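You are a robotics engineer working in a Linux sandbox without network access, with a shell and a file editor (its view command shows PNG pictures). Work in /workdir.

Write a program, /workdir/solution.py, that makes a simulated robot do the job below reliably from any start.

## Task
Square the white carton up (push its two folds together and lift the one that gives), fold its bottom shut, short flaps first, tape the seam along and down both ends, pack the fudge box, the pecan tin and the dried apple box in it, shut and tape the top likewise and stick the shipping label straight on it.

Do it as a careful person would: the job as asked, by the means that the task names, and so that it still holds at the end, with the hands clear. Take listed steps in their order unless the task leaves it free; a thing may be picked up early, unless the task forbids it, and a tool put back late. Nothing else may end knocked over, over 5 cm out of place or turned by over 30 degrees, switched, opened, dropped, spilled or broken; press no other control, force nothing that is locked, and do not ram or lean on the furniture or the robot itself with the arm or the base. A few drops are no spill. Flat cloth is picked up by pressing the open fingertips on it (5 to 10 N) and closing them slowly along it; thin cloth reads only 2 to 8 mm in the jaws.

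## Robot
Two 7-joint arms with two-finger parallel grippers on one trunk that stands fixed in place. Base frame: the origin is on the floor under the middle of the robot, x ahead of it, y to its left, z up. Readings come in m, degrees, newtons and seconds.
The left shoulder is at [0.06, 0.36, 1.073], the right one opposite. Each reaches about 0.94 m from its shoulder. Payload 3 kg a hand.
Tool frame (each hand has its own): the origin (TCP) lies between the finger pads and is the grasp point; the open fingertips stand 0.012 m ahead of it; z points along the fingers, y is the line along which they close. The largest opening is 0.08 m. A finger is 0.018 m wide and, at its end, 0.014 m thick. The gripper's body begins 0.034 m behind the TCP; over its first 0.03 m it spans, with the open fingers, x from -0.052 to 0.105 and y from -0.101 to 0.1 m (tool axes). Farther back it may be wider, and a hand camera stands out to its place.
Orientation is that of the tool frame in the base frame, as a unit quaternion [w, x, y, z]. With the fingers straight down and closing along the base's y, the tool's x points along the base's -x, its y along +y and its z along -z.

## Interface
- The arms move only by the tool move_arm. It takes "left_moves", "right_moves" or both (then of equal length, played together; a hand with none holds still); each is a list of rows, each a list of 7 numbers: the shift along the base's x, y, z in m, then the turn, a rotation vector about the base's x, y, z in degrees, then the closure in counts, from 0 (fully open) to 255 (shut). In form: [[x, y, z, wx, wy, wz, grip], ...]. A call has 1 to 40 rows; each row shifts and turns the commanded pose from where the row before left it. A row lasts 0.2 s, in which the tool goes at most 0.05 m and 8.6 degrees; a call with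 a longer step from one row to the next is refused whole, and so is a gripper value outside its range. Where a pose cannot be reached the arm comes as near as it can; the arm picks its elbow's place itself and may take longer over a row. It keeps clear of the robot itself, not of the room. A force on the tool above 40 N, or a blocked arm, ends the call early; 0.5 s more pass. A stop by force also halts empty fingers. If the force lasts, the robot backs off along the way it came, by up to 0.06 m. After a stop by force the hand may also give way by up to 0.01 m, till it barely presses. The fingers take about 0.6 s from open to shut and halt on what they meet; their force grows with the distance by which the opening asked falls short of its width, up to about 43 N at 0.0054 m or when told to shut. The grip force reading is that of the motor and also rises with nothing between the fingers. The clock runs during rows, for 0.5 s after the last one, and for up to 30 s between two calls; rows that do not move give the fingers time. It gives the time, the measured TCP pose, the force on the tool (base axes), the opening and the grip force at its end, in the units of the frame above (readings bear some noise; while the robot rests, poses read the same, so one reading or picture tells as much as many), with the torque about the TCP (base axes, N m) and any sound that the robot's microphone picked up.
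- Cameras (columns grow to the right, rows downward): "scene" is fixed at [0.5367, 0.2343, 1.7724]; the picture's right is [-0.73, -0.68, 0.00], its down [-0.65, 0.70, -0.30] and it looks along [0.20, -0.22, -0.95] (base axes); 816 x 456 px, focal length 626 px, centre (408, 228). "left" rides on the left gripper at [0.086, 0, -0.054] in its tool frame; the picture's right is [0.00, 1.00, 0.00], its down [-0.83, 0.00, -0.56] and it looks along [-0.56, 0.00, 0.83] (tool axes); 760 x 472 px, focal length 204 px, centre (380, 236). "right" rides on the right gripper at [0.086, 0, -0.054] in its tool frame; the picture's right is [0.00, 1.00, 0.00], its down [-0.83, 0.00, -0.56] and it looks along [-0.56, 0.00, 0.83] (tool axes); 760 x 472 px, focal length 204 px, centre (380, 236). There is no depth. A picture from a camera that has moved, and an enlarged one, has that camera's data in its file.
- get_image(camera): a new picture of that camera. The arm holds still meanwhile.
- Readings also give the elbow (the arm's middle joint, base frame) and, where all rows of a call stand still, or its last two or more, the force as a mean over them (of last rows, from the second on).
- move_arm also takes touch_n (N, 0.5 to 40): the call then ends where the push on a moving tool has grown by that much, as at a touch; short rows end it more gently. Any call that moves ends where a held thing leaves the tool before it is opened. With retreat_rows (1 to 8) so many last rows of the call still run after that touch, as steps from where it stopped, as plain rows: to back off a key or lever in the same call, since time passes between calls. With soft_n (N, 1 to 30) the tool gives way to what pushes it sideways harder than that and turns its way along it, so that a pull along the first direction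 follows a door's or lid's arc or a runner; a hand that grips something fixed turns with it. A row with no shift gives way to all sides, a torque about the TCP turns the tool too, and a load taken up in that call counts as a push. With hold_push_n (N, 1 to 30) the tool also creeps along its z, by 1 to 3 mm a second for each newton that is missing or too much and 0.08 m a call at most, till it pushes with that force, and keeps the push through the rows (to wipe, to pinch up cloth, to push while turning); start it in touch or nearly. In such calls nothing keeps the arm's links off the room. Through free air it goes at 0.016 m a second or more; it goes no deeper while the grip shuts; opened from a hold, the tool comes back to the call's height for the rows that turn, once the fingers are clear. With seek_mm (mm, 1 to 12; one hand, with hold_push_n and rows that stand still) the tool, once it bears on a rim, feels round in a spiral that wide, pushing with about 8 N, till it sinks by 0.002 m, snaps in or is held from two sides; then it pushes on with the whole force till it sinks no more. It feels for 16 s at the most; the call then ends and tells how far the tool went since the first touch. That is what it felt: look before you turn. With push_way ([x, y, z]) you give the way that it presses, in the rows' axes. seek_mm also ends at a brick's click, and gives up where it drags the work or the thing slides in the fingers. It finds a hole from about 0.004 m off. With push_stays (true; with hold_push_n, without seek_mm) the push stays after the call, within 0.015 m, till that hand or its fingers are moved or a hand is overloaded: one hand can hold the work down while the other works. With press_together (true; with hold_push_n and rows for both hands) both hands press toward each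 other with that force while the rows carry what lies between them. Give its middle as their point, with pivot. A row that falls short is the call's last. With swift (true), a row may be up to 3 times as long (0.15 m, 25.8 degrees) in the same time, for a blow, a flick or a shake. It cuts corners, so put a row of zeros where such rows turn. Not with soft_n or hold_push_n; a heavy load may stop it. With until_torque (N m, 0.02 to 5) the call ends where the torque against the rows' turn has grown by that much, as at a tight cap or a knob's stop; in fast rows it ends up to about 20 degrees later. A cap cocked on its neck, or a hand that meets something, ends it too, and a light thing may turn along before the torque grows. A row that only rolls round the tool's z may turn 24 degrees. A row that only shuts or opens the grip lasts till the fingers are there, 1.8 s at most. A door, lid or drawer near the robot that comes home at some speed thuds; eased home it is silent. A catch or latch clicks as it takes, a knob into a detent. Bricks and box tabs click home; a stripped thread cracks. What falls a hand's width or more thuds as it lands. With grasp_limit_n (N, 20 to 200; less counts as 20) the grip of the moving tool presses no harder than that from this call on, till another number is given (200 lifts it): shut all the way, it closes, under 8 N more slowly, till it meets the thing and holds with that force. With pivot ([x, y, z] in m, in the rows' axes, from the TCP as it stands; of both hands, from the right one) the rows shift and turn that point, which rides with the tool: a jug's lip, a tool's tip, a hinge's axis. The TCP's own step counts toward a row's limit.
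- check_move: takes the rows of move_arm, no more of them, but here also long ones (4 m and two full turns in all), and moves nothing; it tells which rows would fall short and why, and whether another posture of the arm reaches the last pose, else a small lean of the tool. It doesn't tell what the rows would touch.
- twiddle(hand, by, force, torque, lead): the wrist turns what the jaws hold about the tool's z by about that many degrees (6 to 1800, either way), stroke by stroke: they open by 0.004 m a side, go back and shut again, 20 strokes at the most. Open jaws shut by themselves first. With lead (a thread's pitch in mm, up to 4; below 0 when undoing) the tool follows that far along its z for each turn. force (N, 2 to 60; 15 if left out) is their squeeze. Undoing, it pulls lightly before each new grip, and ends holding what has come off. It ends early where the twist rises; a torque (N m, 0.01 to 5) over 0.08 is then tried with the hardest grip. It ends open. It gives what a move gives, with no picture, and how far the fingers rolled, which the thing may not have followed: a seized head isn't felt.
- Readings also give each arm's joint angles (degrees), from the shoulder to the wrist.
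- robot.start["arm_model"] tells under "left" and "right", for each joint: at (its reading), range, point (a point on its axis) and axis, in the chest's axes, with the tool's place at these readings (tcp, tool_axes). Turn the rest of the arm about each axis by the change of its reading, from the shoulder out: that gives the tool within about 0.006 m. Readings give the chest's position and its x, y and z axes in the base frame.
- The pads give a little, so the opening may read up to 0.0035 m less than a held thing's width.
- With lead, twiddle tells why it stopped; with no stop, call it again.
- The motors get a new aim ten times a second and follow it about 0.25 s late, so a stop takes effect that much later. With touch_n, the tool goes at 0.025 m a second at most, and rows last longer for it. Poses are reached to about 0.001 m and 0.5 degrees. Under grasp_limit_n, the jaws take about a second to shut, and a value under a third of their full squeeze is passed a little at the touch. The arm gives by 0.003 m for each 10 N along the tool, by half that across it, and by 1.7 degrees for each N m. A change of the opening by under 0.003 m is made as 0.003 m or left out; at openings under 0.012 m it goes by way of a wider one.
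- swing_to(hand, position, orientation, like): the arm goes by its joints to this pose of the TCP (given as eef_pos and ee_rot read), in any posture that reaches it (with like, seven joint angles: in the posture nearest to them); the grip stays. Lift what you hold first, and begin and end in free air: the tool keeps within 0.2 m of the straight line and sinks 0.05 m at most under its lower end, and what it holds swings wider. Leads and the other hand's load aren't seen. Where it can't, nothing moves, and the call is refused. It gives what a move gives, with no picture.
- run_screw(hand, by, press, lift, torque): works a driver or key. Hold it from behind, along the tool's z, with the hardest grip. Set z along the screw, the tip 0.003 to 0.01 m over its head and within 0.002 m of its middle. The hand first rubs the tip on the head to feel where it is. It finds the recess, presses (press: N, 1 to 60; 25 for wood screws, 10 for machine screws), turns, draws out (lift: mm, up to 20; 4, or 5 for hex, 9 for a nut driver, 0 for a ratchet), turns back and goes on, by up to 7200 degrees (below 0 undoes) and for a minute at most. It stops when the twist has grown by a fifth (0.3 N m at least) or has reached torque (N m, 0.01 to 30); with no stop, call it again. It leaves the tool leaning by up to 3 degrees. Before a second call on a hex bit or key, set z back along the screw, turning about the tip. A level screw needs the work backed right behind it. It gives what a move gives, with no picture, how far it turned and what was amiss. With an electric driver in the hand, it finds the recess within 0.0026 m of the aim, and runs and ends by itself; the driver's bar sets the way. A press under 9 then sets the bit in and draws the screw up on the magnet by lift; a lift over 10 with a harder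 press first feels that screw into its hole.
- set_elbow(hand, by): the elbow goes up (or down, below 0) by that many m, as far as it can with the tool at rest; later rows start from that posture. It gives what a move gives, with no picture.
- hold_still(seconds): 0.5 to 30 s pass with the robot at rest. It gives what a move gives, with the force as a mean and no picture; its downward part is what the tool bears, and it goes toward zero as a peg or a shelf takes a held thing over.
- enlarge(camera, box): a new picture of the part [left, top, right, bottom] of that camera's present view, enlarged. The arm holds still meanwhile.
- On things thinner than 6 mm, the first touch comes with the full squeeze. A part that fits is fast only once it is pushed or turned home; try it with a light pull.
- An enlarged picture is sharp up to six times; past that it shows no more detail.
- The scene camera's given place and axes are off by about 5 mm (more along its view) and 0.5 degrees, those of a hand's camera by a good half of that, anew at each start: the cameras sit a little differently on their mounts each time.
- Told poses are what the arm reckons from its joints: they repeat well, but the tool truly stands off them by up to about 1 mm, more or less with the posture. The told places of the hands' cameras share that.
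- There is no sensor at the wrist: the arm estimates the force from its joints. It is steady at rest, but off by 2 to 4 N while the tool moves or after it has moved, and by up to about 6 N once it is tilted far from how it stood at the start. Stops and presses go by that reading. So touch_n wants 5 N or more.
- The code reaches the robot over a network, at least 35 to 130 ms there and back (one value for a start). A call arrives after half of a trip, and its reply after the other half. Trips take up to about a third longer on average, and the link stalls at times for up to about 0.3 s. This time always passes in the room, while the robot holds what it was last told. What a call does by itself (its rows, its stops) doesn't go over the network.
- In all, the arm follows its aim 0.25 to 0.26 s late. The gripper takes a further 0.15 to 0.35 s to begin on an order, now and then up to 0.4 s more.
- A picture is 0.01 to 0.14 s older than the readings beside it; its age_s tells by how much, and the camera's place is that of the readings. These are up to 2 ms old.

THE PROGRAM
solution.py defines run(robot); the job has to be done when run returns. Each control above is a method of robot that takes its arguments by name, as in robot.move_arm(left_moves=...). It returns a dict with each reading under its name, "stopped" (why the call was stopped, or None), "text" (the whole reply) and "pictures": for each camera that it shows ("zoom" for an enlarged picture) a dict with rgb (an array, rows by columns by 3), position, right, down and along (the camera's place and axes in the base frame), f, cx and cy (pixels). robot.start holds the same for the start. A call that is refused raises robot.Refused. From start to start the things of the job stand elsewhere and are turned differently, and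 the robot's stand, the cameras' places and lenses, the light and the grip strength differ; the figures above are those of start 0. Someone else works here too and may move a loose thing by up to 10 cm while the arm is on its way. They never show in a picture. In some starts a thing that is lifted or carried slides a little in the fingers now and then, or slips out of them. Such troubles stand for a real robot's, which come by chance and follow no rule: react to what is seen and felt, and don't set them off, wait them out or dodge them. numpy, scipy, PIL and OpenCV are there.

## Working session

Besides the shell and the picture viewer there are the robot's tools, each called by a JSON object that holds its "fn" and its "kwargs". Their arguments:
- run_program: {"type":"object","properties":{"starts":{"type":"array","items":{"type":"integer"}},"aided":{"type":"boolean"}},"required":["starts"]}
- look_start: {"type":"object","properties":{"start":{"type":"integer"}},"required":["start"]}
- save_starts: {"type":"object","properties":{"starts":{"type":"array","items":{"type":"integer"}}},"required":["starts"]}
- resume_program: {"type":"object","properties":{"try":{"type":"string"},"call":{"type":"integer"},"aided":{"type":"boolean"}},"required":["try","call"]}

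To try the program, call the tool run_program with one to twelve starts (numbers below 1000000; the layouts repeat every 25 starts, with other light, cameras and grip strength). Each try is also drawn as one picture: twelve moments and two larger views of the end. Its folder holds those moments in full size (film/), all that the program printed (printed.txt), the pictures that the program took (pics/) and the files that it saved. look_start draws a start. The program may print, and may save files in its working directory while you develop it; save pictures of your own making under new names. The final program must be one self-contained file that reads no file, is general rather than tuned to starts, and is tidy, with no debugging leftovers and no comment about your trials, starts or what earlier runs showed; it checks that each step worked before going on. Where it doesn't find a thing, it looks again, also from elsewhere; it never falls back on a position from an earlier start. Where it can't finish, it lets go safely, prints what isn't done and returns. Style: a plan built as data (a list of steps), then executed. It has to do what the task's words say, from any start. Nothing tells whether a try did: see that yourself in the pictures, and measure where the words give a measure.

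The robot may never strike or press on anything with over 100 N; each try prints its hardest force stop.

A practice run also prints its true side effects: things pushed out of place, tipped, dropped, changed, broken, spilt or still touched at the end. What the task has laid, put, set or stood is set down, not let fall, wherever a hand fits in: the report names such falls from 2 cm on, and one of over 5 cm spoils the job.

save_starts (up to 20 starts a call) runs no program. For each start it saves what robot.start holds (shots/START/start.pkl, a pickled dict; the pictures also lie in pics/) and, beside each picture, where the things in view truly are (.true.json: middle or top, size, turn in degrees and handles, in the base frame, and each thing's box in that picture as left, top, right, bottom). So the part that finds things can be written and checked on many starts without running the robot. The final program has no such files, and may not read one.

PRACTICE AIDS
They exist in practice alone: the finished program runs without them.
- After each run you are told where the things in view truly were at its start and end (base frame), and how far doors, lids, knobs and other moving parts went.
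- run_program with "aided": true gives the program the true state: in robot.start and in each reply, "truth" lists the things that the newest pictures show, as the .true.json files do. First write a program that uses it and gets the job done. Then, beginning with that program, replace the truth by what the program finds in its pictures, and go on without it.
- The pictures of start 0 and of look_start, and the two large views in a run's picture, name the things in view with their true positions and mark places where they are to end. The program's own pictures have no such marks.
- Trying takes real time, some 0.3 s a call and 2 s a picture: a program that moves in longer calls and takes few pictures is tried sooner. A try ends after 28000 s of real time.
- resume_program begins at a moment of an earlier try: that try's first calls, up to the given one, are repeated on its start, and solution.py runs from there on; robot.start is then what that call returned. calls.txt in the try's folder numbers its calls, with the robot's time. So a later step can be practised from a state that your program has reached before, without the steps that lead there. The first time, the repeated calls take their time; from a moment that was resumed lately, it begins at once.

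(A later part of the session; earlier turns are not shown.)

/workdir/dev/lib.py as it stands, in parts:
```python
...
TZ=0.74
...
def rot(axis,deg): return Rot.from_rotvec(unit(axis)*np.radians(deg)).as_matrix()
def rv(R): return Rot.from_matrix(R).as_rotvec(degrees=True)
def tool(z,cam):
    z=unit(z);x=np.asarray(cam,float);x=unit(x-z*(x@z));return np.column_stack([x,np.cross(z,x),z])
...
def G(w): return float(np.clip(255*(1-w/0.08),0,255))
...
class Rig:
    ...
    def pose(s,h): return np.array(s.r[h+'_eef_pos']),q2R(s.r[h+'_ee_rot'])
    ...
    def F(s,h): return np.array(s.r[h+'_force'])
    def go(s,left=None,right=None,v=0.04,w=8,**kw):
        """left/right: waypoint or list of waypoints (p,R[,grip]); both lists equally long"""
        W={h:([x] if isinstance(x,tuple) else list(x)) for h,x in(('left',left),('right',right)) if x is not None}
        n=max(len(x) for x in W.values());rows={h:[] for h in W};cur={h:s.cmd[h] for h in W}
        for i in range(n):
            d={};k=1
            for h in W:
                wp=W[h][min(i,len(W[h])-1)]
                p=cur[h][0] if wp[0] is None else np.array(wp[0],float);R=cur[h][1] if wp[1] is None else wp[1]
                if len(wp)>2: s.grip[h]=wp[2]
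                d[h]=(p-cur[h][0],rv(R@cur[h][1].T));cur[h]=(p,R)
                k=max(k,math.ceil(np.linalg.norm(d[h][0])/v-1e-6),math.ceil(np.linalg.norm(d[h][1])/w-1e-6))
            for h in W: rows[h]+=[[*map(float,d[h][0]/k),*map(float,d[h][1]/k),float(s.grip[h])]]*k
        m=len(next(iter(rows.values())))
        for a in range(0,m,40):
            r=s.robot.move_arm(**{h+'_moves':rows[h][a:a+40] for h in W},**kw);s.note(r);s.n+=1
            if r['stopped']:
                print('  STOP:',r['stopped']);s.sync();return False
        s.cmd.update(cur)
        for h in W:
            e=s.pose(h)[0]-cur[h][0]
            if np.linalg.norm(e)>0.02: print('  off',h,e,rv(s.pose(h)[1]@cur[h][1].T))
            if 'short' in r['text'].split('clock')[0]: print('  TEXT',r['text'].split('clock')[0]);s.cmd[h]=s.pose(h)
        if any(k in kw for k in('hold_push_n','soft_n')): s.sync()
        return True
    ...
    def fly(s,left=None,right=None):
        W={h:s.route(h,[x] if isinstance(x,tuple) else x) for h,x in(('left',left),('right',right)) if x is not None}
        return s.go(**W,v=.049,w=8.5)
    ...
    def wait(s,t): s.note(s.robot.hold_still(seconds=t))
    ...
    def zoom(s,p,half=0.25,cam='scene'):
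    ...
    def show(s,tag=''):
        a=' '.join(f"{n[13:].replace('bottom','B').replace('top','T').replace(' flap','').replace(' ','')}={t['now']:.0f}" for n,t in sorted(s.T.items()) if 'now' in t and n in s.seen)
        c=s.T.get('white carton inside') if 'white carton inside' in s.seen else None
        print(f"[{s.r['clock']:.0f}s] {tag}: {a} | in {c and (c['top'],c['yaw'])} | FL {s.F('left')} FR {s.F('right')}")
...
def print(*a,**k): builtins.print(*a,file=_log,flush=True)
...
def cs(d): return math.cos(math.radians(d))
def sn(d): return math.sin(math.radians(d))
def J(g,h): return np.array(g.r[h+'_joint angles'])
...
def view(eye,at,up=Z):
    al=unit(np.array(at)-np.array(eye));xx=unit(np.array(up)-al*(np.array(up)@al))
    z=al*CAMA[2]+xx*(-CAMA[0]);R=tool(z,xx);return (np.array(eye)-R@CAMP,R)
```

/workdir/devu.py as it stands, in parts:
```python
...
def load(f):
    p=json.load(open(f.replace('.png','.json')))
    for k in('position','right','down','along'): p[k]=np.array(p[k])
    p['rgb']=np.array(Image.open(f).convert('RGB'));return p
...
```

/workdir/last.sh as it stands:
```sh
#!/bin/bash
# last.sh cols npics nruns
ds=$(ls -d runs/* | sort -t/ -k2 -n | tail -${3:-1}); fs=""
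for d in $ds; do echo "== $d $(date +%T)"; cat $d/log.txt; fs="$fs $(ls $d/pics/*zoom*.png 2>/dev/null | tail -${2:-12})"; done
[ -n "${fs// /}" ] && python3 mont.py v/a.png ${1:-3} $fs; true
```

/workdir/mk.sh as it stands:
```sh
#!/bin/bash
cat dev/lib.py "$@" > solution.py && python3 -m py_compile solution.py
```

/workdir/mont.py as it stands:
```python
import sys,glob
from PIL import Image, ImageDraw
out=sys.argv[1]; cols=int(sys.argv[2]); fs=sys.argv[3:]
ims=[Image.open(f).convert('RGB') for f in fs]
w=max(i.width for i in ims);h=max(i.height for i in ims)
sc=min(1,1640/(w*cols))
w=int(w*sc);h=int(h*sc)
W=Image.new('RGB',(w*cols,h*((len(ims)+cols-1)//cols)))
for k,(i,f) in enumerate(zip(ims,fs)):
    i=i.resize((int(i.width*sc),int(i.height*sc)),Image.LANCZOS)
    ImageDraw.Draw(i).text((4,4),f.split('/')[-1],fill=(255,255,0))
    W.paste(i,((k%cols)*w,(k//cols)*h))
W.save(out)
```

```bash
cd /workdir && ./last.sh 3 8
```

```text
== runs/015_start14 14:28:02
[ 0.709  -0.1397  0.9456] [0.709  0.0822 0.9788]
  off left [0.001  0.0805 0.0242] [-20.6307   0.756   -1.5525]
  off left [0.0014 0.0811 0.0261] [-20.8863   1.1148  -1.2238]
  off left [0.0014 0.0811 0.0281] [-20.8349   1.1333  -1.3251]
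  off left [0.0014 0.0811 0.0301] [-20.8349   1.1333  -1.3251]
  off left [0.0014 0.0811 0.0321] [-20.8349   1.1333  -1.3251]
  off left [0.0014 0.0811 0.0341] [-20.8349   1.1333  -1.3251]
  off left [0.0014 0.0811 0.0361] [-20.8349   1.1333  -1.3251]
  off left [0.0014 0.0811 0.0381] [-20.8349   1.1333  -1.3251]
  off left [0.0014 0.0811 0.0401] [-20.8349   1.1333  -1.3251]
  off left [0.0014 0.0811 0.0421] [-20.8349   1.1333  -1.3251]
  off left [0.0014 0.0811 0.0441] [-20.8349   1.1333  -1.3251]
20 0.75 [ 0.2 -1.7  1.7]
  off left [-0.0006  0.0775  0.042 ] [-21.4022   0.0754   0.1553]
 rolled [-1.7 -9.5 -5.4] 
  off left [-0.0003  0.0771  0.0425] [-21.4022   0.0754   0.1553]
 lift [-2.1 -8.  -3.2] [0.696, 0.142, 0.818]
  off left [0.0006 0.1289 0.0773] [-29.809    0.7262  -0.755 ]
  off left [0.0005 0.1298 0.0801] [-29.8087   0.89    -0.427 ]
  off left [0.0004 0.1298 0.0821] [-29.8087   0.89    -0.427 ]
  off left [0.0004 0.1298 0.0841] [-29.8087   0.89    -0.427 ]
  off left [0.0004 0.1298 0.0861] [-29.8087   0.89    -0.427 ]
  off left [0.0004 0.1298 0.0881] [-29.8087   0.89    -0.427 ]
  off left [0.0004 0.1298 0.0901] [-29.8114   1.037   -0.3775]
  off left [0.0004 0.1298 0.0921] [-29.8114   1.037   -0.3775]
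  off left [0.0004 0.1298 0.0941] [-29.8114   1.037   -0.3775]
  off left [0.0004 0.1298 0.0961] [-29.8114   1.037   -0.3775]
  off left [0.0004 0.1298 0.0981] [-29.8114   1.037   -0.3775]
36 0.75 [-0.2  0.   0.4]
  off left [-0.0003  0.1274  0.0974] [-30.2233   0.038    0.1629]
 rolled [ 1.1 -4.9 -4.4] 
  off left [-0.0007  0.1274  0.0977] [-30.2745   0.0052   0.2613]
 lift [-0.5 -7.1 -4.3] [0.696, 0.142, 0.818]
  off left [-0.0004  0.1274  0.0969] [-29.5435   0.1884  -0.1583]
  off left [-0.0004  0.1277  0.0964] [-29.8417   0.2375  -0.1762]
  off left [-0.0003  0.1278  0.0964] [-29.8417   0.2375  -0.1762]
  off left [-0.0012  0.1279  0.0965] [-29.8417   0.2375  -0.1762]
  off left [-0.0008  0.1277  0.0966] [-29.8417   0.2375  -0.1762]
  off left [-0.0006  0.1277  0.0966] [-29.8417   0.2375  -0.1762]
  off left [-0.0004  0.1276  0.0966] [-29.8417   0.2375  -0.1762]
  off left [-0.0001  0.1276  0.0966] [-29.8417   0.2375  -0.1762]
  off left [-0.0006  0.1275  0.0966] [-29.8417   0.2375  -0.1762]
  off left [-0.0004  0.1276  0.0965] [-29.8417   0.2375  -0.1762]
  off left [-0.0012  0.1278  0.0966] [-29.8417   0.2375  -0.1762]
-40 0.75 [-0.8 -0.5  0.7]
  off left [-0.0008  0.1281  0.0962] [-29.8417   0.2375  -0.1762]
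 rolled [ 0.2 -0.3  0.8] 
  off left [-0.0007  0.1281  0.0964] [-29.8417   0.2375  -0.1762]
 lift [-0.2 -1.2 -1. ] [0.696, 0.142, 0.818]
  off left [-0.0006  0.1282  0.0963] [-30.3556  -0.0453   0.0153]
  off left [-0.0009  0.1285  0.0967] [-30.3556  -0.0453   0.0153]
  off left [-0.0005  0.1272  0.0968] [-30.3556  -0.0453   0.0153]
  off left [-0.0006  0.1275  0.0965] [-30.3556  -0.0453   0.0153]
  off left [-0.0003  0.1282  0.0969] [-29.9457   0.1098  -0.035 ]
  off left [-0.0005  0.1278  0.096 ] [-29.9457   0.1098  -0.035 ]
  off left [-0.0003  0.1278  0.0962] [-29.9457   0.1098  -0.035 ]
  off left [-0.0008  0.128   0.0963] [-29.9457   0.1098  -0.035 ]
  off left [-0.0004  0.1281  0.0967] [-29.9457   0.1098  -0.035 ]
  off left [-0.0006  0.128   0.097 ] [-29.9457   0.1098  -0.035 ]
  off left [-0.0003  0.1278  0.0967] [-29.9457   0.1098  -0.035 ]
0 0.75 [ 0.  -1.   1.7]
  off left [-0.0008  0.1282  0.0968] [-29.9828   0.0054   0.0679]
 rolled [-0.6  0.5  0.1] 
  off left [-0.0005  0.1277  0.0971] [-29.9828   0.0054   0.0679]
 lift [ 0.8 -1.6 -0.2] [0.696, 0.142, 0.818]
[{'name': 'blue tape gun', 'centre': [0.719, 0.011, 1.042], 'size': [0.307, 0.125, 0.058], 'yaw': -91.0, 'tilt': 90, 'foot_top_z': [0.877, 1.207], 'handles': [[0.72, 0.071, 1.116]]}]
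```

View /workdir/v/a.png

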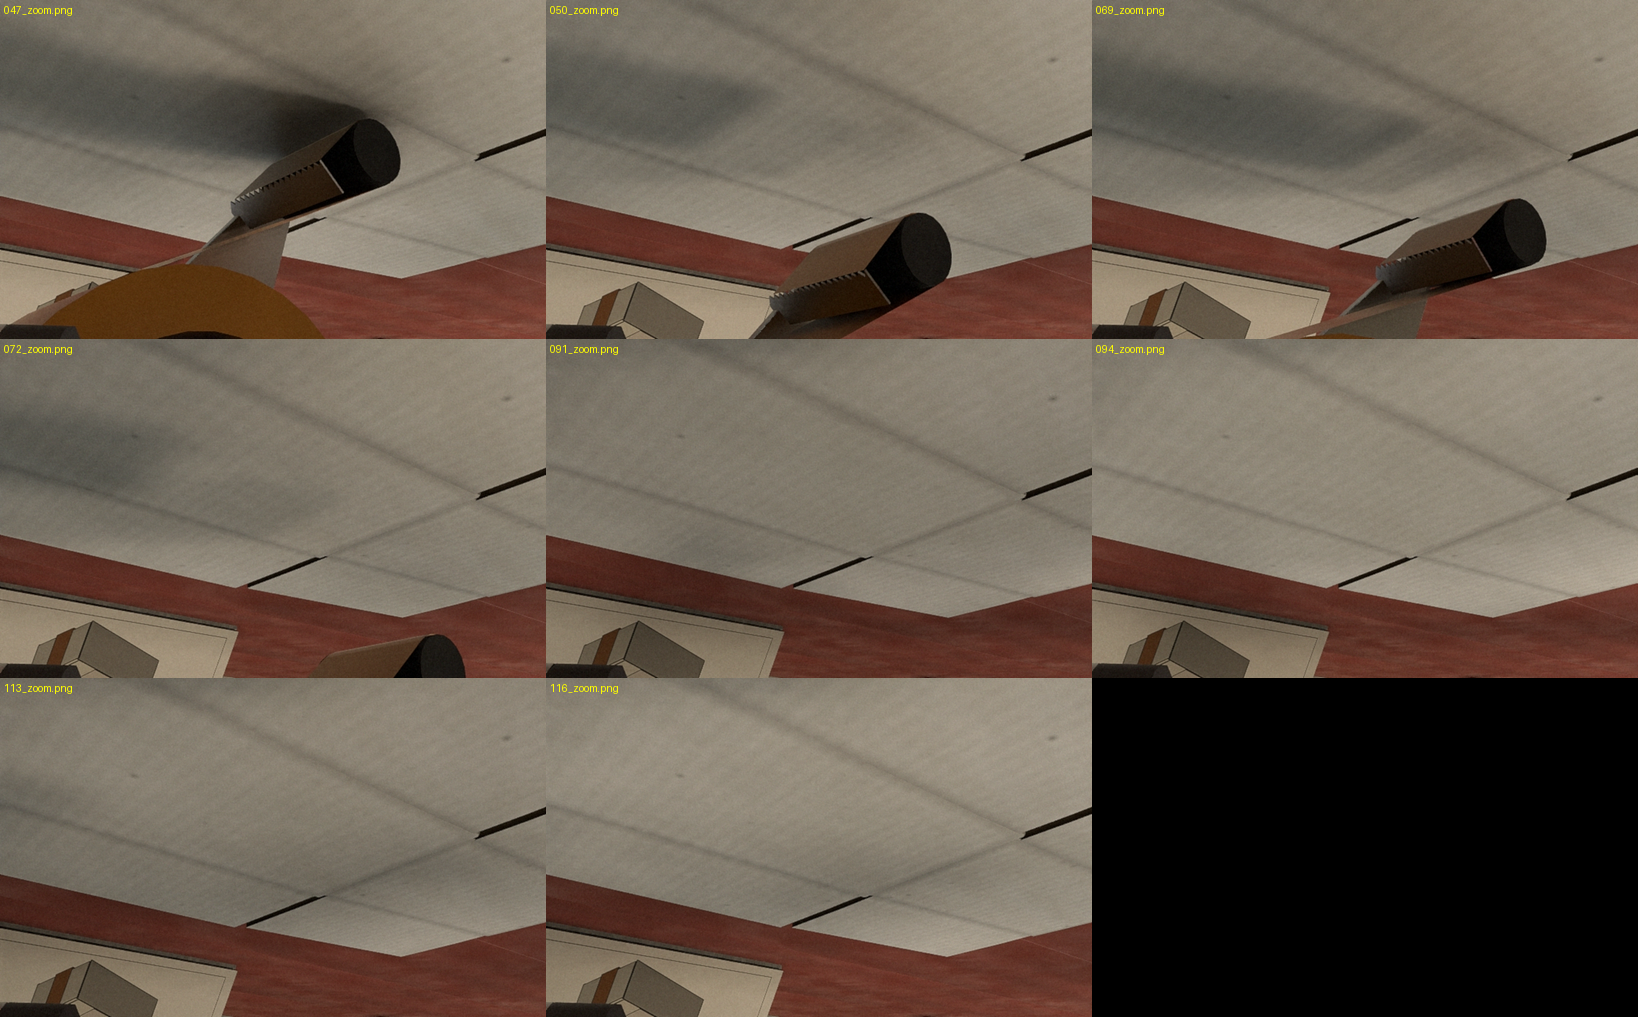

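```bash
cd /workdir && cat devk.py; cut -c1-100 runs/013_start14/calls.txt; cat runs/013_start14/log.txt; sed -n '/^def main/,$p' runs/013_start14/solution.py
```

```text
exec(open('dev/lib.py').read().split('import builtins')[0])
import pickle
def cs(d): return math.cos(math.radians(d))
def sn(d): return math.sin(math.radians(d))
S=pickle.load(open('shots/0/start.pkl','rb'))
ARM={h:Arm(S['arm_model'][h],S['chest position'],S['chest axes']) for h in('left','right')}
def path(h,wps,q=None,show=True):
    A=ARM[h];q=A.at if q is None else q;p0,R0=A.fk(q)[:2]
    for p,R in wps:
        w=rv(R@R0.T);k=int(max(np.linalg.norm(p-p0)/.04,np.linalg.norm(w)/10))+1;worst=0
        for i in range(1,k+1):
            q,n=A.ik(p0+(p-p0)*i/k,Rot.from_rotvec(w*i/k,degrees=True).as_matrix()@R0,q);worst=max(worst,n)
        p0,R0=p,R
        if show: print(np.degrees(q).round(),round(worst,4),'elbow',A.fk(q)[2][3].round(2))
    return q
1 2.2 s move_arm
2 2.2 s get_image
3 10.0 s move_arm
4 11.8 s move_arm
5 13.2 s move_arm
6 14.2 s hold_still
7 14.3 s enlarge
8 16.3 s move_arm
9 18.9 s hold_still
10 18.9 s get_image
11 21.1 s move_arm
12 26.3 s move_arm
13 27.9 s hold_still
14 27.9 s get_image
15 31.9 s move_arm
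16 32.0 s get_image
17 32.1 s enlarge
  route doubtful left [0.6103 0.3521 0.8397] 0.027 [  16.   28.  -14.  144.    0.  -31. -171.]
[ 106.1  -53.8 -113.9  135.  -141.4   37.3  -78.6]
[ 119.2  -65.2 -123.3  117.1 -139.7   35.1  -85.4] [ 2.6  2.1 26.3]
0.022 39.0 [ 1.5  1.6 28.8] [0.17, 3.03, -0.51]
0.022 [ 2.6  3.8 -4.6] [-0.31, 0.58, -0.46] {'name': 'blue tape gun', 'centre': [0.761, 0.376, 0.869], 'size': [0.307, 0.125, 0.058], 'yaw': 3.0, 'tilt': 9, 'foot_top_z': [0.817, 0.921], 'handles': [[0.669, 0.354, 0.855]]} [0.681  0.3558 0.869 ]
[ 72.6 -17.4 -75.7 133.8 -67.   11.2  52. ] [ 0.7485 -0.2838 -0.3101]
0.022 [ 2.3  2.1 -4.2] [0.05, 0.03, -0.49] {'name': 'blue tape gun', 'centre': [0.65, 0.333, 1.02], 'size': [0.307, 0.125, 0.058], 'yaw': 174.0, 'tilt': 82, 'foot_top_z': [0.863, 1.177], 'handles': [[0.663, 0.349, 1.113]]} [0.6498 0.3494 1.1006]
[ 16.1  31.7  22.1 105.8 119.5  31.4  32.1]
def main(robot):
    g=Rig(robot)
    g.go(left=(np.array([.5,.5,1.1]),DOWN),right=(np.array([.45,-.25,1.05]),DOWN));g.pic('left')
    t=g.T['blue tape gun']
    a=rot(Z,t['yaw'])@X;b=np.cross(Z,a);H=np.array(t['handles'][0])+a*.035
    R=gun_tool(a,Z)
    g.fly(left=[(H+Z*.2-a*.05,tool(-Z,a)),(H-R[:,2]*.1,R)]);print(J(g,'left'))
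    g.go(left=(H+R[:,2]*.003,R),v=.02);print(J(g,'left'),g.F('left'))
    g.go(left=(None,None,255));g.wait(.5);print(g.r['left_gripper_width'],g.r['left_grasp_force'],g.F('left'),g.r['left_wrist_torque']);g.zoom(H,.3)
    g.go(left=(H+Z*.1,R),v=.015);g.wait(2);g.pic('left');print(g.r['left_gripper_width'],g.F('left'),g.r['left_wrist_torque'],g.T['blue tape gun'],H+Z*.1)
    g.go(left=(np.array([.65,.35,1.1]),R),v=.03)
    R2=gun_tool(-Z,-X)
    g.fly(left=(None,R2));print(J(g,'left'),rv(g.pose('left')[1]@R2.T))
    g.wait(1);g.pic('left');print(g.r['left_gripper_width'],g.F('left'),g.r['left_wrist_torque'],g.T['blue tape gun'],g.pose('left')[0])
    g.fly(right=(np.array([.62,0.1,.95]),tool(unit([.3,.8,-.3]),Z)));print(J(g,'right'))
    g.zoom([.65,.35,1.0],.3,'right')
```

```bash
cd /workdir && python3 - <<'E'
s=open('dev/lib.py').read()
s=s.replace("""            if np.linalg.norm(e)>0.02: print('  off',h,e,rv(s.pose(h)[1]@cur[h][1].T))
            if 'short' in r['text'].split('clock')[0]: print('  TEXT',r['text'].split('clock')[0]);s.cmd[h]=s.pose(h)
""","""            if np.linalg.norm(e)>0.02: print('  off',h,e,rv(s.pose(h)[1]@cur[h][1].T),J(s,h),repr(r['text'].split('clock')[0]));s.cmd[h]=s.pose(h)
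""")
open('dev/lib.py','w').write(s)
E
cat > dev/e2.py <<'E'
def main(robot):
    g=Rig(robot,(255,0))
    pr=np.array([0.1716,0.0296,0.142]);Rg=np.array([[0.8004,-0.0157,0.5993],[-0.0164,-0.9999,-0.0042],[0.5993,-0.0065,-0.8005]])
    U,_,V=np.linalg.svd(Rg);Rg=U@V
    def gp(x,phi):
        Gw=rot(Y,-phi)@np.column_stack([-Z,-X,Y]);Rt=Gw@Rg.T;return (np.array(x)-Rt@pr,Rt)
    print(gp([.72,0,.77],30)[0],gp([.72,0,.77],-30)[0])
    g.fly(right=[view([.70,-.06,.87],[.72,.17,.76],-Z)]);print(J(g,'right'))
    g.fly(left=gp([.7,.175,.86],0));print(J(g,'left'))
    for phi,x,dx in((20,.72,-.0),(36,.72,.04),(-40,.72,.04),(0,.76,-.04)):
        if not dx: dx=.04
        g.go(left=[gp([x,.175,.80],phi),gp([x,.175,.772],phi)]);g.wait(.5);F0=g.F('left');print(J(g,'left'))
        z=.770
        while z>.745:
            z-=.002;g.go(left=gp([x,.175,z],phi),v=.002);f=g.F('left')-F0
            if f[2]>16: break
        print(phi,z,f);g.wait(1.5)
        g.go(left=gp([x+dx,.175,z],phi),v=.005);print(' rolled',g.F('left')-F0,g.r['text'].split('clock')[0])
        g.zoom([.73,.175,.77],.1,'right')
        g.go(left=gp([x+dx,.175,.785],phi),v=.005);print(' lift',g.F('left')-F0,g.T.get('white carton inside',{}).get('top'))
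        g.zoom([.73,.175,.77],.1,'right')
    print([t for t in g.T.values() if 'tape' in t['name']])
E
./mk.sh dev/e2.py
```

```text
(no output)
```

{"fn": "resume_program", "kwargs": {"try": "013_start14", "call": 14, "aided": true}}

```text
start 14: the program ran to its end; ended at 113 s after 87 calls; force stops 0; side effects: gift gun is still touched; picture: runs/016_start14/film.png
truly, at the start (base frame, m): fudge box middle [0.709, -0.354, 0.758], turned 6.0 degrees; white carton inside top [0.696, 0.142, 0.818], turned -90.0 degrees; pecan tin middle [0.604, -0.224, 0.771], turned 53.0 degrees; dried apple box middle [0.556, -0.345, 0.76], turned 163.0 degrees; shipping label middle [0.769, -0.222, 0.815], turned -77.0 degrees; white carton left bottom flap middle [0.655, 0.177, 0.748], turned to 0.0 degrees (shut 90.0, open 0.0); white carton front bottom flap middle [0.652, 0.142, 0.742], turned to 0.0 degrees (shut 90.0, open 0.0); white carton left wall middle [0.74, 0.178, 0.748], turned to 2.0 degrees (shut 90.0, open 0.0); blue tape gun middle [0.738, 0.376, 0.769], turned 3.0 degrees; white carton left top flap middle [0.825, 0.178, 0.748], turned to 0.0 degrees (shut 90.0, open 0.0); white carton back bottom flap middle [0.653, -0.008, 0.751], turned to 0.0 degrees (shut 90.0, open 0.0); white carton front top flap middle [0.829, 0.143, 0.742], turned to 0.0 degrees (shut 90.0, open 0.0); white carton back wall middle [0.742, -0.007, 0.751], turned to 178.0 degrees (shut 90.0, open 0.0); white carton right bottom flap middle [0.657, -0.043, 0.744], turned to -0.0 degrees (shut 90.0, open 0.0); label feeder middle [0.794, -0.216, 0.777], turned -77.0 degrees; white carton back top flap middle [0.83, -0.007, 0.751], turned to 0.0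 degrees (shut 90.0, open 0.0)
truly, at the end (base frame, m): fudge box middle [0.709, -0.354, 0.758], turned 6.0 degrees; white carton inside top [0.696, 0.142, 0.818], turned -90.0 degrees; pecan tin middle [0.604, -0.224, 0.771], turned 53.0 degrees; dried apple box middle [0.556, -0.345, 0.76], turned 163.0 degrees; shipping label middle [0.769, -0.222, 0.815], turned -77.0 degrees; blue tape gun middle [0.67, 0.175, 0.929], turned 46.0 degrees; white carton back wall middle [0.742, -0.007, 0.751], turned to 178.0 degrees (shut 90.0, open 0.0); white carton back bottom flap middle [0.653, -0.008, 0.751], turned to 0.0 degrees (shut 90.0, open 0.0); white carton front bottom flap middle [0.652, 0.142, 0.742], turned to 0.0 degrees (shut 90.0, open 0.0); white carton back top flap middle [0.831, -0.007, 0.751], turned to 0.0 degrees (shut 90.0, open 0.0); white carton left wall middle [0.74, 0.178, 0.748], turned to 2.0 degrees (shut 90.0, open 0.0); white carton left bottom flap middle [0.655, 0.177, 0.748], turned to 0.2 degrees (shut 90.0, open 0.0); white carton front top flap middle [0.829, 0.143, 0.742], turned to 0.0 degrees (shut 90.0, open 0.0); white carton left top flap middle [0.825, 0.178, 0.748], turned to 0.0 degrees (shut 90.0, open 0.0); label feeder middle [0.794, -0.216, 0.777], turned -77.0 degrees; leaflet middle [1.09, -0.021, 0.873], turned -90.0 degrees
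truly, parts that move: white carton left bottom flap turns from 90 (shut) to 0 (open) degrees: 0 at the start, 0 to 0.5 on the way, 0.2 at the end; white carton front bottom flap turns from 90 (shut) to 0 (open) degrees: 0 at the start, 0 to 0 on the way, 0 at the end; white carton left wall turns from 90 (shut) to 0 (open) degrees: 2 at the start, 2 to 2 on the way, 2 at the end; white carton left top flap turns from 90 (shut) to 0 (open) degrees: 0 at the start, 0 to 0 on the way, 0 at the end; white carton back bottom flap turns from 90 (shut) to 0 (open) degrees: 0 at the start, 0 to 0 on the way, 0 at the end; white carton front top flap turns from 90 (shut) to 0 (open) degrees: 0 at the start, 0 to 0 on the way, 0 at the end; white carton back wall turns from 90 (shut) to 0 (open) degrees: 178 at the start, 178 to 178 on the way, 178 at the end; white carton right bottom flap turns from 90 (shut) to 0 (open) degrees: -0 at the start, -0 to -0 on the way, -0 at the end
```

```bash
cd /workdir && ./last.sh 3 8
```

```text
== runs/016_start14 14:33:04
[0.5803 0.011  0.9456] [0.8022 0.011  0.9788]
[ 10.4  48.3  22.9  87.   17.3  33.2 -74.5]
[116.3 -81.7 -83.4 109.3 -38.9  57.1 -54.9]
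[105.9 -83.8 -97.6 130.4 -56.7  30.5 -65.7]
20 0.744 [-3.  -1.5 15.3]
 rolled [-1.4 -2.4 10.5] 
 lift [-0.8 -2.3 -1.7] [0.696, 0.142, 0.818]
[ 103.5  -75.8 -109.7  140.9  -72.5    6.3  -67.3]
36 0.744 [-1.9  4.  16.8]
 rolled [-3.4 -0.4 16.1] 
 lift [ 2.4  1.6 -0.2] [0.696, 0.142, 0.819]
  off left [-0.0341 -0.0002  0.0207] [  0.0824 -10.7224   0.129 ] [ 162.5  -84.8 -100.3   29.9  -20.6   96.2  -60.6] ''
[ 163.8  -84.8 -100.7   27.6  -20.4   97.3  -60.4]
  off left [-0.0341  0.0002  0.0239] [ 0.1025 -9.7903  0.5058] [ 164.3  -84.7 -102.3   26.8  -18.6   97.6  -60.5] ''
  off left [-0.0344  0.0001  0.0249] [ 0.1025 -9.7903  0.5058] [ 164.   -84.4 -103.3   27.5  -17.6   97.2  -60.7] ''
  off left [-0.0344  0.0002  0.0257] [ 0.2786 -9.2978  0.6738] [ 163.6  -84.2 -104.1   28.3  -16.8   96.8  -60.4] ''
  off left [-0.034   0.0008  0.0264] [ 0.1367 -8.9442  1.032 ] [ 163.7  -84.  -105.5   28.1  -15.2   96.7  -60.4] ''
  off left [-0.0344  0.0006  0.0274] [ 0.0563 -8.8836  1.0216] [ 164.3  -84.1 -105.7   27.1  -15.    97.1  -60.6] ''
  off left [-0.0343  0.0006  0.0271] [ 0.4051 -8.6293  1.2436] [ 164.4  -84.  -106.7   27.2  -14.2   97.   -60.4] ''
  off left [-0.034   0.0004  0.0279] [ 0.2393 -8.1359  1.5328] [ 163.8  -83.8 -107.2   28.3  -13.4   96.3  -60.1] ''
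  off left [-0.0342  0.0002  0.0289] [ 0.2393 -8.1359  1.5328] [ 164.2  -84.  -107.4   27.5  -13.3   96.7  -60.2] ''
  off left [-0.0343  0.0003  0.0302] [ 0.4153 -7.6431  1.7007] [ 164.5  -84.1 -107.6   27.   -13.2   96.9  -59.9] ''
  off left [-0.0346  0.0001  0.0302] [ 0.425  -7.6977  1.6196] [ 163.9  -84.  -107.6   28.3  -13.2   96.3  -59.9] ''
  off left [-0.0347  0.0001  0.0314] [ 0.1544 -7.3536  1.8306] [ 164.4  -84.3 -107.7   27.2  -12.9   96.7  -59.8] ''
  off left [-0.0348  0.0002  0.0321] [ 0.1544 -7.3536  1.8306] [ 163.9  -84.1 -108.2   28.3  -12.4   96.2  -59.8] ''
  off left [-0.0346  0.0002  0.0321] [ 0.3303 -6.8609  1.9984] [ 164.6  -84.4 -108.6   27.   -12.2   96.8  -59.6] ''
-40 0.744 [-1.  -1.7  3.2]
  off left [-0.0745  0.      0.0312] [ 0.3544 -7.      2.0677] [ 164.   -84.1 -108.8   28.3  -11.9   96.   -59.6] ''
 rolled [-0.3 -1.7  3.5] 
  off left [-0.0738  0.     -0.0092] [ 0.0126 -6.9993  2.1889] [ 164.6  -84.4 -108.9   27.   -11.6   96.4  -59.8] ''
 lift [-0.5 -1.2  4.2] [0.696, 0.142, 0.818]
[125.1 -77.7 -96.5  98.6 -30.   51.8 -69.1]
0 0.75 [-2.5  1.5 21. ]
 rolled [ 1.3 -2.  16.7] 
 lift [ 1.9 -2.   1.6] [0.696, 0.142, 0.818]
[{'name': 'blue tape gun', 'centre': [0.67, 0.175, 0.929], 'size': [0.307, 0.125, 0.058], 'yaw': 46.0, 'tilt': 89, 'foot_top_z': [0.774, 1.083], 'handles': [[0.686, 0.174, 1.022]]}]
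```

View /workdir/v/a.png

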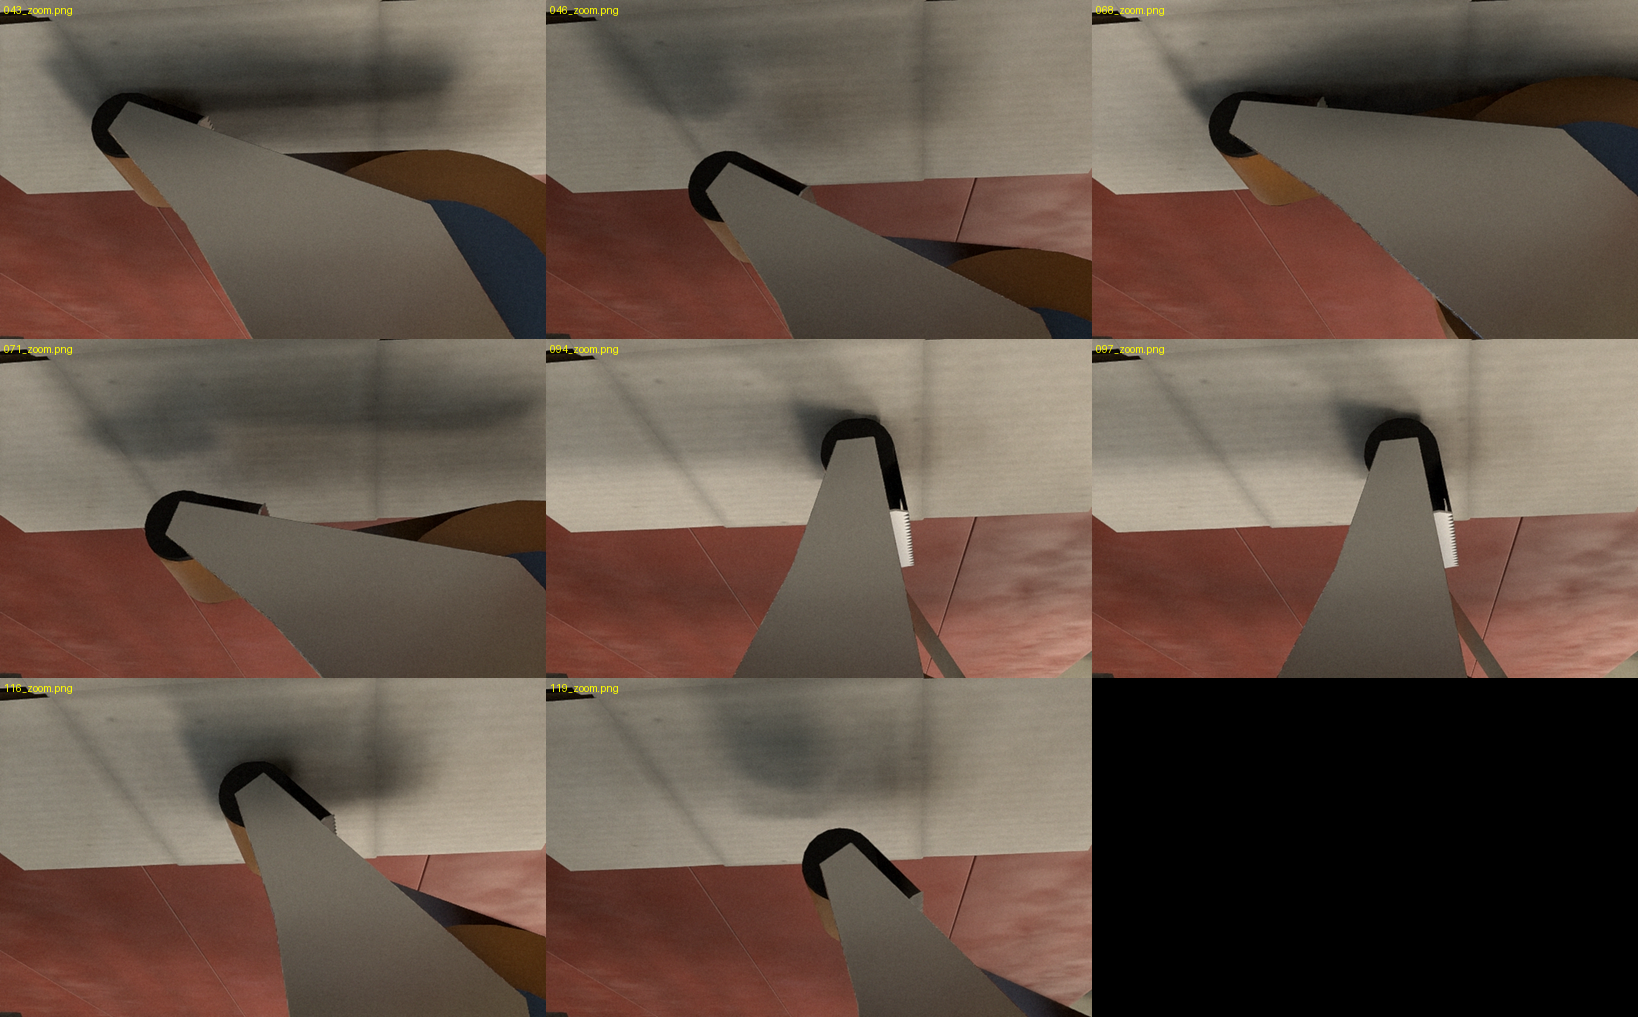

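```bash
cd /workdir
sed -n '/^def main/,$p' runs/010_start37/solution.py; cat runs/010_start37/log.txt; cut -c1-60 runs/010_start37/calls.txt | tr '\n' ';'; cat runs/011_start37/log.txt; python3 -c "
import json
for t in json.load(open('shots/37/pics/000_scene.true.json'))['things']: print({k:v for k,v in t.items() if k in('name','centre','top','yaw')})
"
```

```text
def main(robot):
    g=Rig(robot);u,v,P=frame0(g)
    def sh(tag): print(f"{tag} wall {wall(g)} in {g.T['white carton inside']['top']} FL {g.F('left')} FR {g.F('right')} eL {((g.pose('left')[0]-g.cmd['left'][0])*1000).round(1)} eR {((g.pose('right')[0]-g.cmd['right'][0])*1000).round(1)}")
    def L(a,z,t):   # inner tip edge at (a,z), leaning out by t
        R=tool(-Z*cs(t)-u*sn(t),-u);return (P(a,0,z)-R@np.array([.009,0,.012]),R,G(.03))
    def Rr(a,z,t):
        R=tool(-Z*cs(t)+u*sn(t),u);return (P(a,0,z)-R@np.array([.009,0,.012]),R,G(.03))
    t=20;zl=.003;zr=.008
    g.go(left=[L(.125,.15,0),L(.125,.03,t)],right=[Rr(-.275,.15,0),Rr(-.275,.03,t)])
    g.go(left=[L(.125,zl+.002,t),L(.112,zl+.002,t)],right=[Rr(-.275,zr,t),Rr(-.262,zr,t)],v=.004);sh('near')
    for d in(.006,.008,.010,.012,.014,.016,.018):
        g.go(left=L(.11-d,zl+.002,t),right=Rr(-.26+d,zr,t),v=.002);sh(f'push {d}')
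        g.go(right=Rr(-.26+d,zr+.012,t),v=.002);sh('   lift')
        if wall(g)>3.5: break
        g.go(right=Rr(-.26+d,zr,t),v=.003)
    for th,d,tl,hl in((10,.008,20,.005),(16,.005,20,.005),(25,.004,25,.005),(40,.003,35,.012),(55,.002,45,.022),(70,.002,55,.03),(80,.001,62,.035),(90,.001,62,.035)):
        off=hl/math.tan(math.radians(th))*(th>30)-0.0035*sn(th)
        g.go(left=L(.11-d-off,hl,tl),right=Rr(-.11-.15*cs(th)+d-.0035*sn(th),.003+(.15-.004)*sn(th),t),v=.003 if th<12 else .006,w=3);sh(f'th{th}')
    g.zoom(P(0,0,.07),.3)
    g.go(right=(g.cmd['right'][0]-u*.03,None),v=.005);sh('back 3cm')
    g.go(right=(g.cmd['right'][0]-u*.03,None),v=.005);sh('back 6cm')
    g.go(right=(g.cmd['right'][0]-u*.08+Z*.03,None),v=.01);sh('released')
    g.wait(5);sh('5s')
    g.zoom(P(0,0,.07),.3)
near wall 2.0 in [0.643, 0.178, 0.818] FL [2.1 2.5 4.9] FR [-0.5 -0.5 -0.1] eL [0.4 2.7 1.2] eR [-0.8 -0.3  0.1]
push 0.006 wall 2.0 in [0.643, 0.178, 0.818] FL [ 1.9 10.   5.5] FR [-0.1 -9.3  0. ] eL [1.  5.5 1. ] eR [ 1.1 -5.8  0.6]
   lift wall 2.0 in [0.643, 0.18, 0.822] FL [1.7 9.9 5.6] FR [-0.7 -8.7 -1.1] eL [1.1 5.4 1. ] eR [ 1.3 -5.4  0.3]
push 0.008 wall 2.0 in [0.643, 0.178, 0.818] FL [ 1.9 11.8  5.6] FR [ -0.9 -12.    2.8] eL [0.3 7.1 1.2] eR [ 1.3 -7.7  1.7]
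   lift wall 6.0 in [0.643, 0.178, 0.818] FL [ 1.7 12.   4.9] FR [  0.2 -11.5  -1.5] eL [0.5 7.2 1.2] eR [ 1.3 -7.1  0. ]
th10 wall 9.2 in [0.643, 0.178, 0.818] FL [ 1.8 12.4  5. ] FR [  0.2 -14.2  -0.7] eL [0.5 6.7 1.2] eR [ 1.4 -7.5  0. ]
th16 wall 12.5 in [0.643, 0.179, 0.82] FL [1.8 7.1 5.9] FR [ 0.  -8.7 -1.6] eL [0.6 4.  1.3] eR [ 0.7 -5.   0.1]
th25 wall 17.6 in [0.643, 0.184, 0.823] FL [0.7 5.2 6.7] FR [ 0.  -9.  -0.5] eL [1.1 4.4 2.9] eR [ 0.9 -4.3  1.1]
th40 wall 38.9 in [0.644, 0.177, 0.818] FL [0.2 8.7 5.2] FR [-0.3 -7.8 -0.1] eL [1.1 5.  3. ] eR [ 1.2 -3.3  1.8]
th55 wall 54.0 in [0.643, 0.176, 0.818] FL [2.4 4.3 2.1] FR [-0.6 -7.1  2.1] eL [0.4 3.7 0.9] eR [ 1.7 -2.1  3. ]
th70 wall 68.8 in [0.643, 0.177, 0.818] FL [1.  2.6 2.5] FR [ 0.2 -5.5  5.4] eL [0.3 2.4 1.1] eR [ 1.3 -1.9  4. ]
th80 wall 78.6 in [0.643, 0.177, 0.818] FL [ 1.6 -0.7  1.4] FR [-0.9 -4.2  6.7] eL [-0.1  0.6  0.4] eR [ 1.6 -1.4  5. ]
th90 wall 89.2 in [0.643, 0.177, 0.818] FL [ 2.3 -1.6  1.9] FR [-0.5 -3.1  8.3] eL [-0.3  0.3  0.7] eR [ 1.2 -0.   6.3]
back 3cm wall 74.4 in [0.643, 0.186, 0.818] FL [ 2.8 -2.1  2.2] FR [-0.4 -0.7 -1. ] eL [0.  0.1 0.6] eR [-0.5  0.1  0.6]
back 6cm wall 31.5 in [0.643, 0.189, 0.818] FL [ 2.8 -3.   1.8] FR [ 0.8 -0.2 -0.9] eL [-0.1 -0.3  0.2] eR [-0.4 -0.2  0.1]
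released wall 31.5 in [0.643, 0.189, 0.818] FL [ 2.7 -3.2  1.8] FR [ 0.2  0.1 -1. ] eL [ 0.  -0.3  0.1] eR [-0.3  0.7  0.1]
5s wall 31.5 in [0.643, 0.189, 0.818] FL [ 2.9 -3.1  1.6] FR [-0.5 -0.2 -1.2] eL [ 0.  -0.3  0.2] eR [-0.1  0.7  0. ]
1 3.9 s move_arm;2 6.7 s move_arm;3 8.1 s move_arm;4 9.9 s move_arm;5 11.2 s move_arm;6 12.0 s move_arm;7 13.8 s move_arm;8 15.0 s move_arm;9 16.1 s move_arm;10 17.5 s move_arm;11 19.5 s move_arm;12 21.5 s move_arm;13 23.4 s move_arm;14 25.0 s move_arm;15 26.6 s move_arm;16 26.7 s enlarge;17 28.6 s move_arm;18 30.4 s move_arm;19 32.8 s move_arm;20 38.3 s hold_still;21 38.4 s enlarge;{'name': 'white carton back bottom flap', 'centre': [0.601, 0.06, 0.824], 'handles': [[0.571, 0.024, 0.824]], 'moves': 'turns', 'axis': [0.02, -1.0, 0.0], 'pivot': [0.639, 0.061, 0.824], 'now': 0.0, 'shut_open': [90.0, 0.0]}
[43s] fold 20: backB=0 backT=0 backwall=154 frontB=0 frontT=0 leftB=0 leftT=0 leftwall=26 rightB=0 | in ([0.643, 0.191, 0.818], -89.0) | FL [ 2.3 -1.3  1.4] FR [-0.8  0.   0.1]
[46s]   free: backB=0 backT=0 backwall=154 frontB=0 frontT=0 leftB=0 leftT=0 leftwall=26 rightB=0 | in ([0.643, 0.191, 0.818], -89.0) | FL [ 2.4 -1.2  1.1] FR [-0.5  0.4 -1.7]
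[49s] fold 35: backB=0 backT=0 backwall=157 frontB=0 frontT=0 leftB=0 leftT=0 leftwall=23 rightB=0 | in ([0.643, 0.192, 0.818], -90.0) | FL [ 2.5 -1.5  1.3] FR [-1.  -0.8 -0.5]
[53s]   free: backB=0 backT=0 backwall=157 frontB=0 frontT=0 leftB=0 leftT=0 leftwall=23 rightB=0 | in ([0.643, 0.192, 0.818], -90.0) | FL [ 2.7 -1.5  1.4] FR [-1.2 -0.2 -0.9]
[56s] fold 50: backB=0 backT=0 backwall=161 frontB=0 frontT=0 leftB=0 leftT=0 leftwall=19 rightB=0 | in ([0.644, 0.193, 0.818], -90.0) | FL [ 2.5 -1.5  1.4] FR [-1.5 -1.4 -0.2]
[61s]   free: backB=0 backT=0 backwall=161 frontB=0 frontT=0 leftB=0 leftT=0 leftwall=19 rightB=0 | in ([0.644, 0.193, 0.818], -90.0) | FL [ 2.6 -1.5  1.2] FR [-2.5 -0.2 -1.9]
[65s] fold 70: backB=0 backT=0 backwall=163 frontB=0 frontT=0 leftB=0 leftT=0 leftwall=17 rightB=0 | in ([0.645, 0.193, 0.818], -90.0) | FL [ 2.6 -1.5  1.2] FR [-1.7 -0.4 -0.1]
[71s]   free: backB=0 backT=0 backwall=163 frontB=0 frontT=0 leftB=0 leftT=0 leftwall=17 rightB=0 | in ([0.645, 0.193, 0.818], -90.0) | FL [ 2.6 -1.6  1.2] FR [-1.8  0.1 -2. ]
[75s] fold 85: backB=0 backT=0 backwall=164 frontB=0 frontT=0 leftB=0 leftT=0 leftwall=16 rightB=0 | in ([0.645, 0.193, 0.818], -89.0) | FL [ 2.4 -1.4  1.3] FR [-2.7 -2.1 -0.7]
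[81s]   free: backB=0 backT=0 backwall=164 frontB=0 frontT=0 leftB=0 leftT=0 leftwall=16 rightB=0 | in ([0.645, 0.193, 0.818], -89.0) | FL [ 2.6 -1.8  1.3] FR [-1.3  0.7 -1.3]
[102s] 20 s later: backB=0 backT=0 backwall=164 frontB=0 frontT=0 leftB=0 leftT=0 leftwall=16 rightB=0 | in ([0.645, 0.193, 0.818], -89.0) | FL [ 2.7 -1.9  1.5] FR [-1.2  0.6 -1.2]
{'name': 'fudge box', 'centre': [0.677, -0.237, 0.758], 'yaw': 3.0}
{'name': 'white carton inside', 'top': [0.643, 0.178, 0.818], 'yaw': -89.0}
{'name': 'pecan tin', 'centre': [0.507, -0.434, 0.771], 'yaw': -43.0}
{'name': 'dried apple box', 'centre': [0.642, -0.367, 0.76], 'yaw': -29.0}
{'name': 'shipping label', 'centre': [0.803, -0.216, 0.815], 'yaw': -115.0}
{'name': 'white carton left bottom flap', 'centre': [0.602, 0.213, 0.748]}
{'name': 'white carton left wall', 'centre': [0.687, 0.214, 0.748]}
{'name': 'white carton front bottom flap', 'centre': [0.599, 0.177, 0.742]}
{'name': 'white carton left top flap', 'centre': [0.772, 0.216, 0.748]}
{'name': 'white carton front top flap', 'centre': [0.776, 0.18, 0.742]}
{'name': 'white carton back bottom flap', 'centre': [0.601, 0.027, 0.751]}
{'name': 'white carton back wall', 'centre': [0.69, 0.029, 0.751]}
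{'name': 'white carton back top flap', 'centre': [0.779, 0.031, 0.751]}
```

View /workdir/runs/010_start37/film.png

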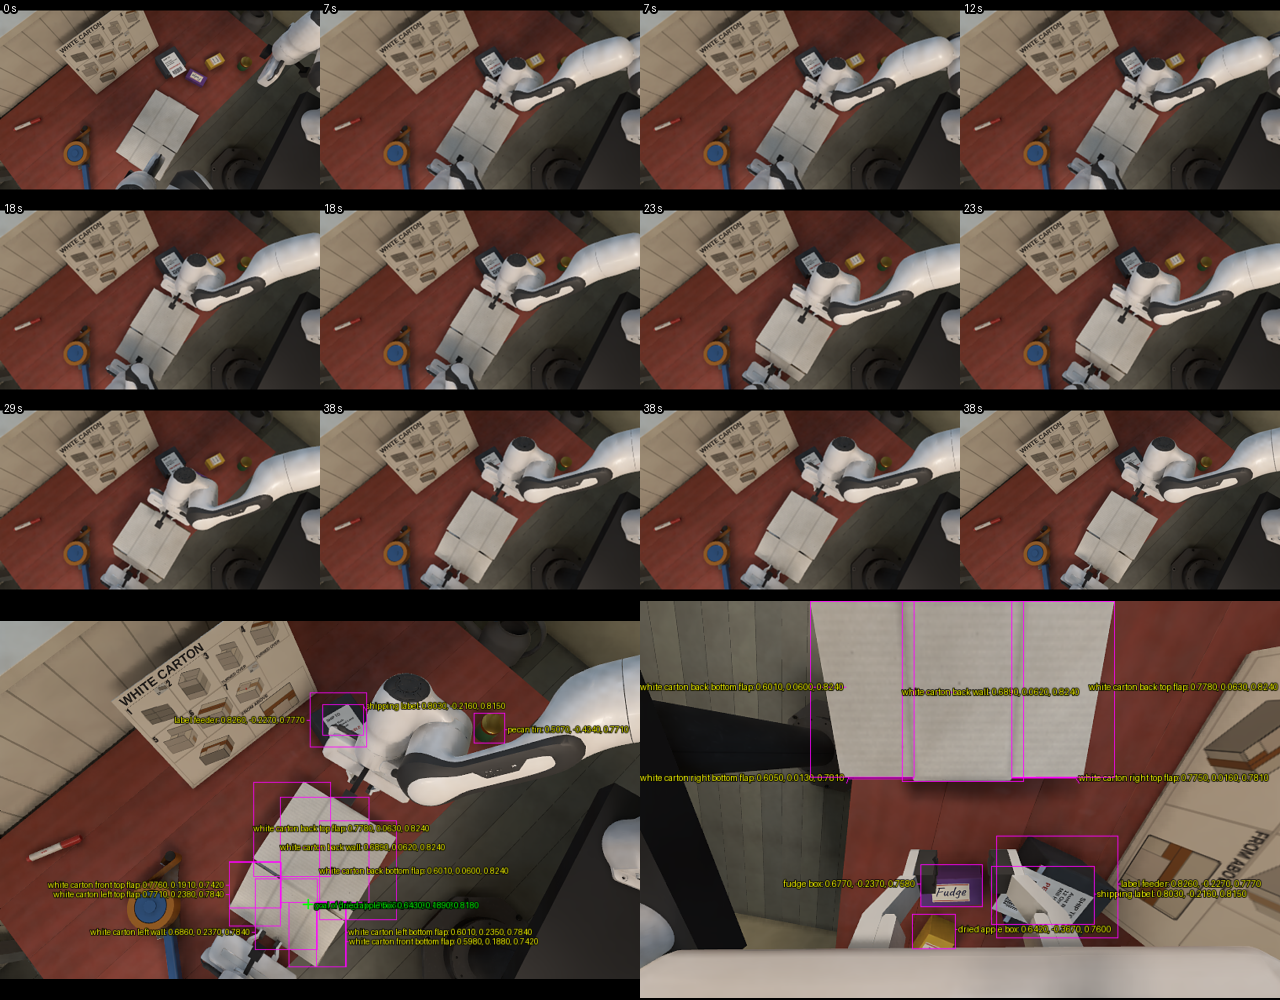

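```bash
cd /workdir && cat > dev/e1.py <<'E'
def main(robot):
    g=Rig(robot,(G(.03),G(.03)));u=rot(Z,1)@Y;v=np.cross(u,Z);C=np.array([.643,.177,TZ])+v*.044
    P=lambda a,b,c:C+a*u+b*v+c*Z
    g.go(right=(g.cmd['right'][0]-Z*.004,None))
    t=25;R=tool(-Z*cs(t)-u*sn(t),u)
    g.go(left=[(g.cmd['left'][0]+u*.04+Z*.03,None),(P(.17,-.05,.25),tool(-Z,-u))]);
    g.fly(left=(P(.1,-.09,.22),R,255));print(J(g,'left'))
    H=P(.07,-.0505,.1545)
    def tip(a,r):
        d=-v*cs(a)-Z*sn(a);n=Z*cs(a)-v*sn(a)
        return (H+d*r+n*.003-v*.014*min(1,a/10)*(a>0)*sn(min(a*3,90))-R[:,2]*.012+Z*.004*cs(a),R)
    n='white carton back bottom flap'
    for a in(30,50,70,90,105,120):
        g.go(left=[tip(b,.035) for b in range(-10,a+1,5)],v=.01);g.show(f'fold {a}')
        if a==90: g.zoom(P(0,0,.07),.3)
        g.go(left=[tip(b,.035) for b in range(a,-20,-5)],v=.01);g.wait(1);g.show('  free')
    g.wait(20);g.show('20 s later')
    g.zoom(P(0,0,.07),.3)
E
./mk.sh dev/e1.py
```

```text
(no output)
```

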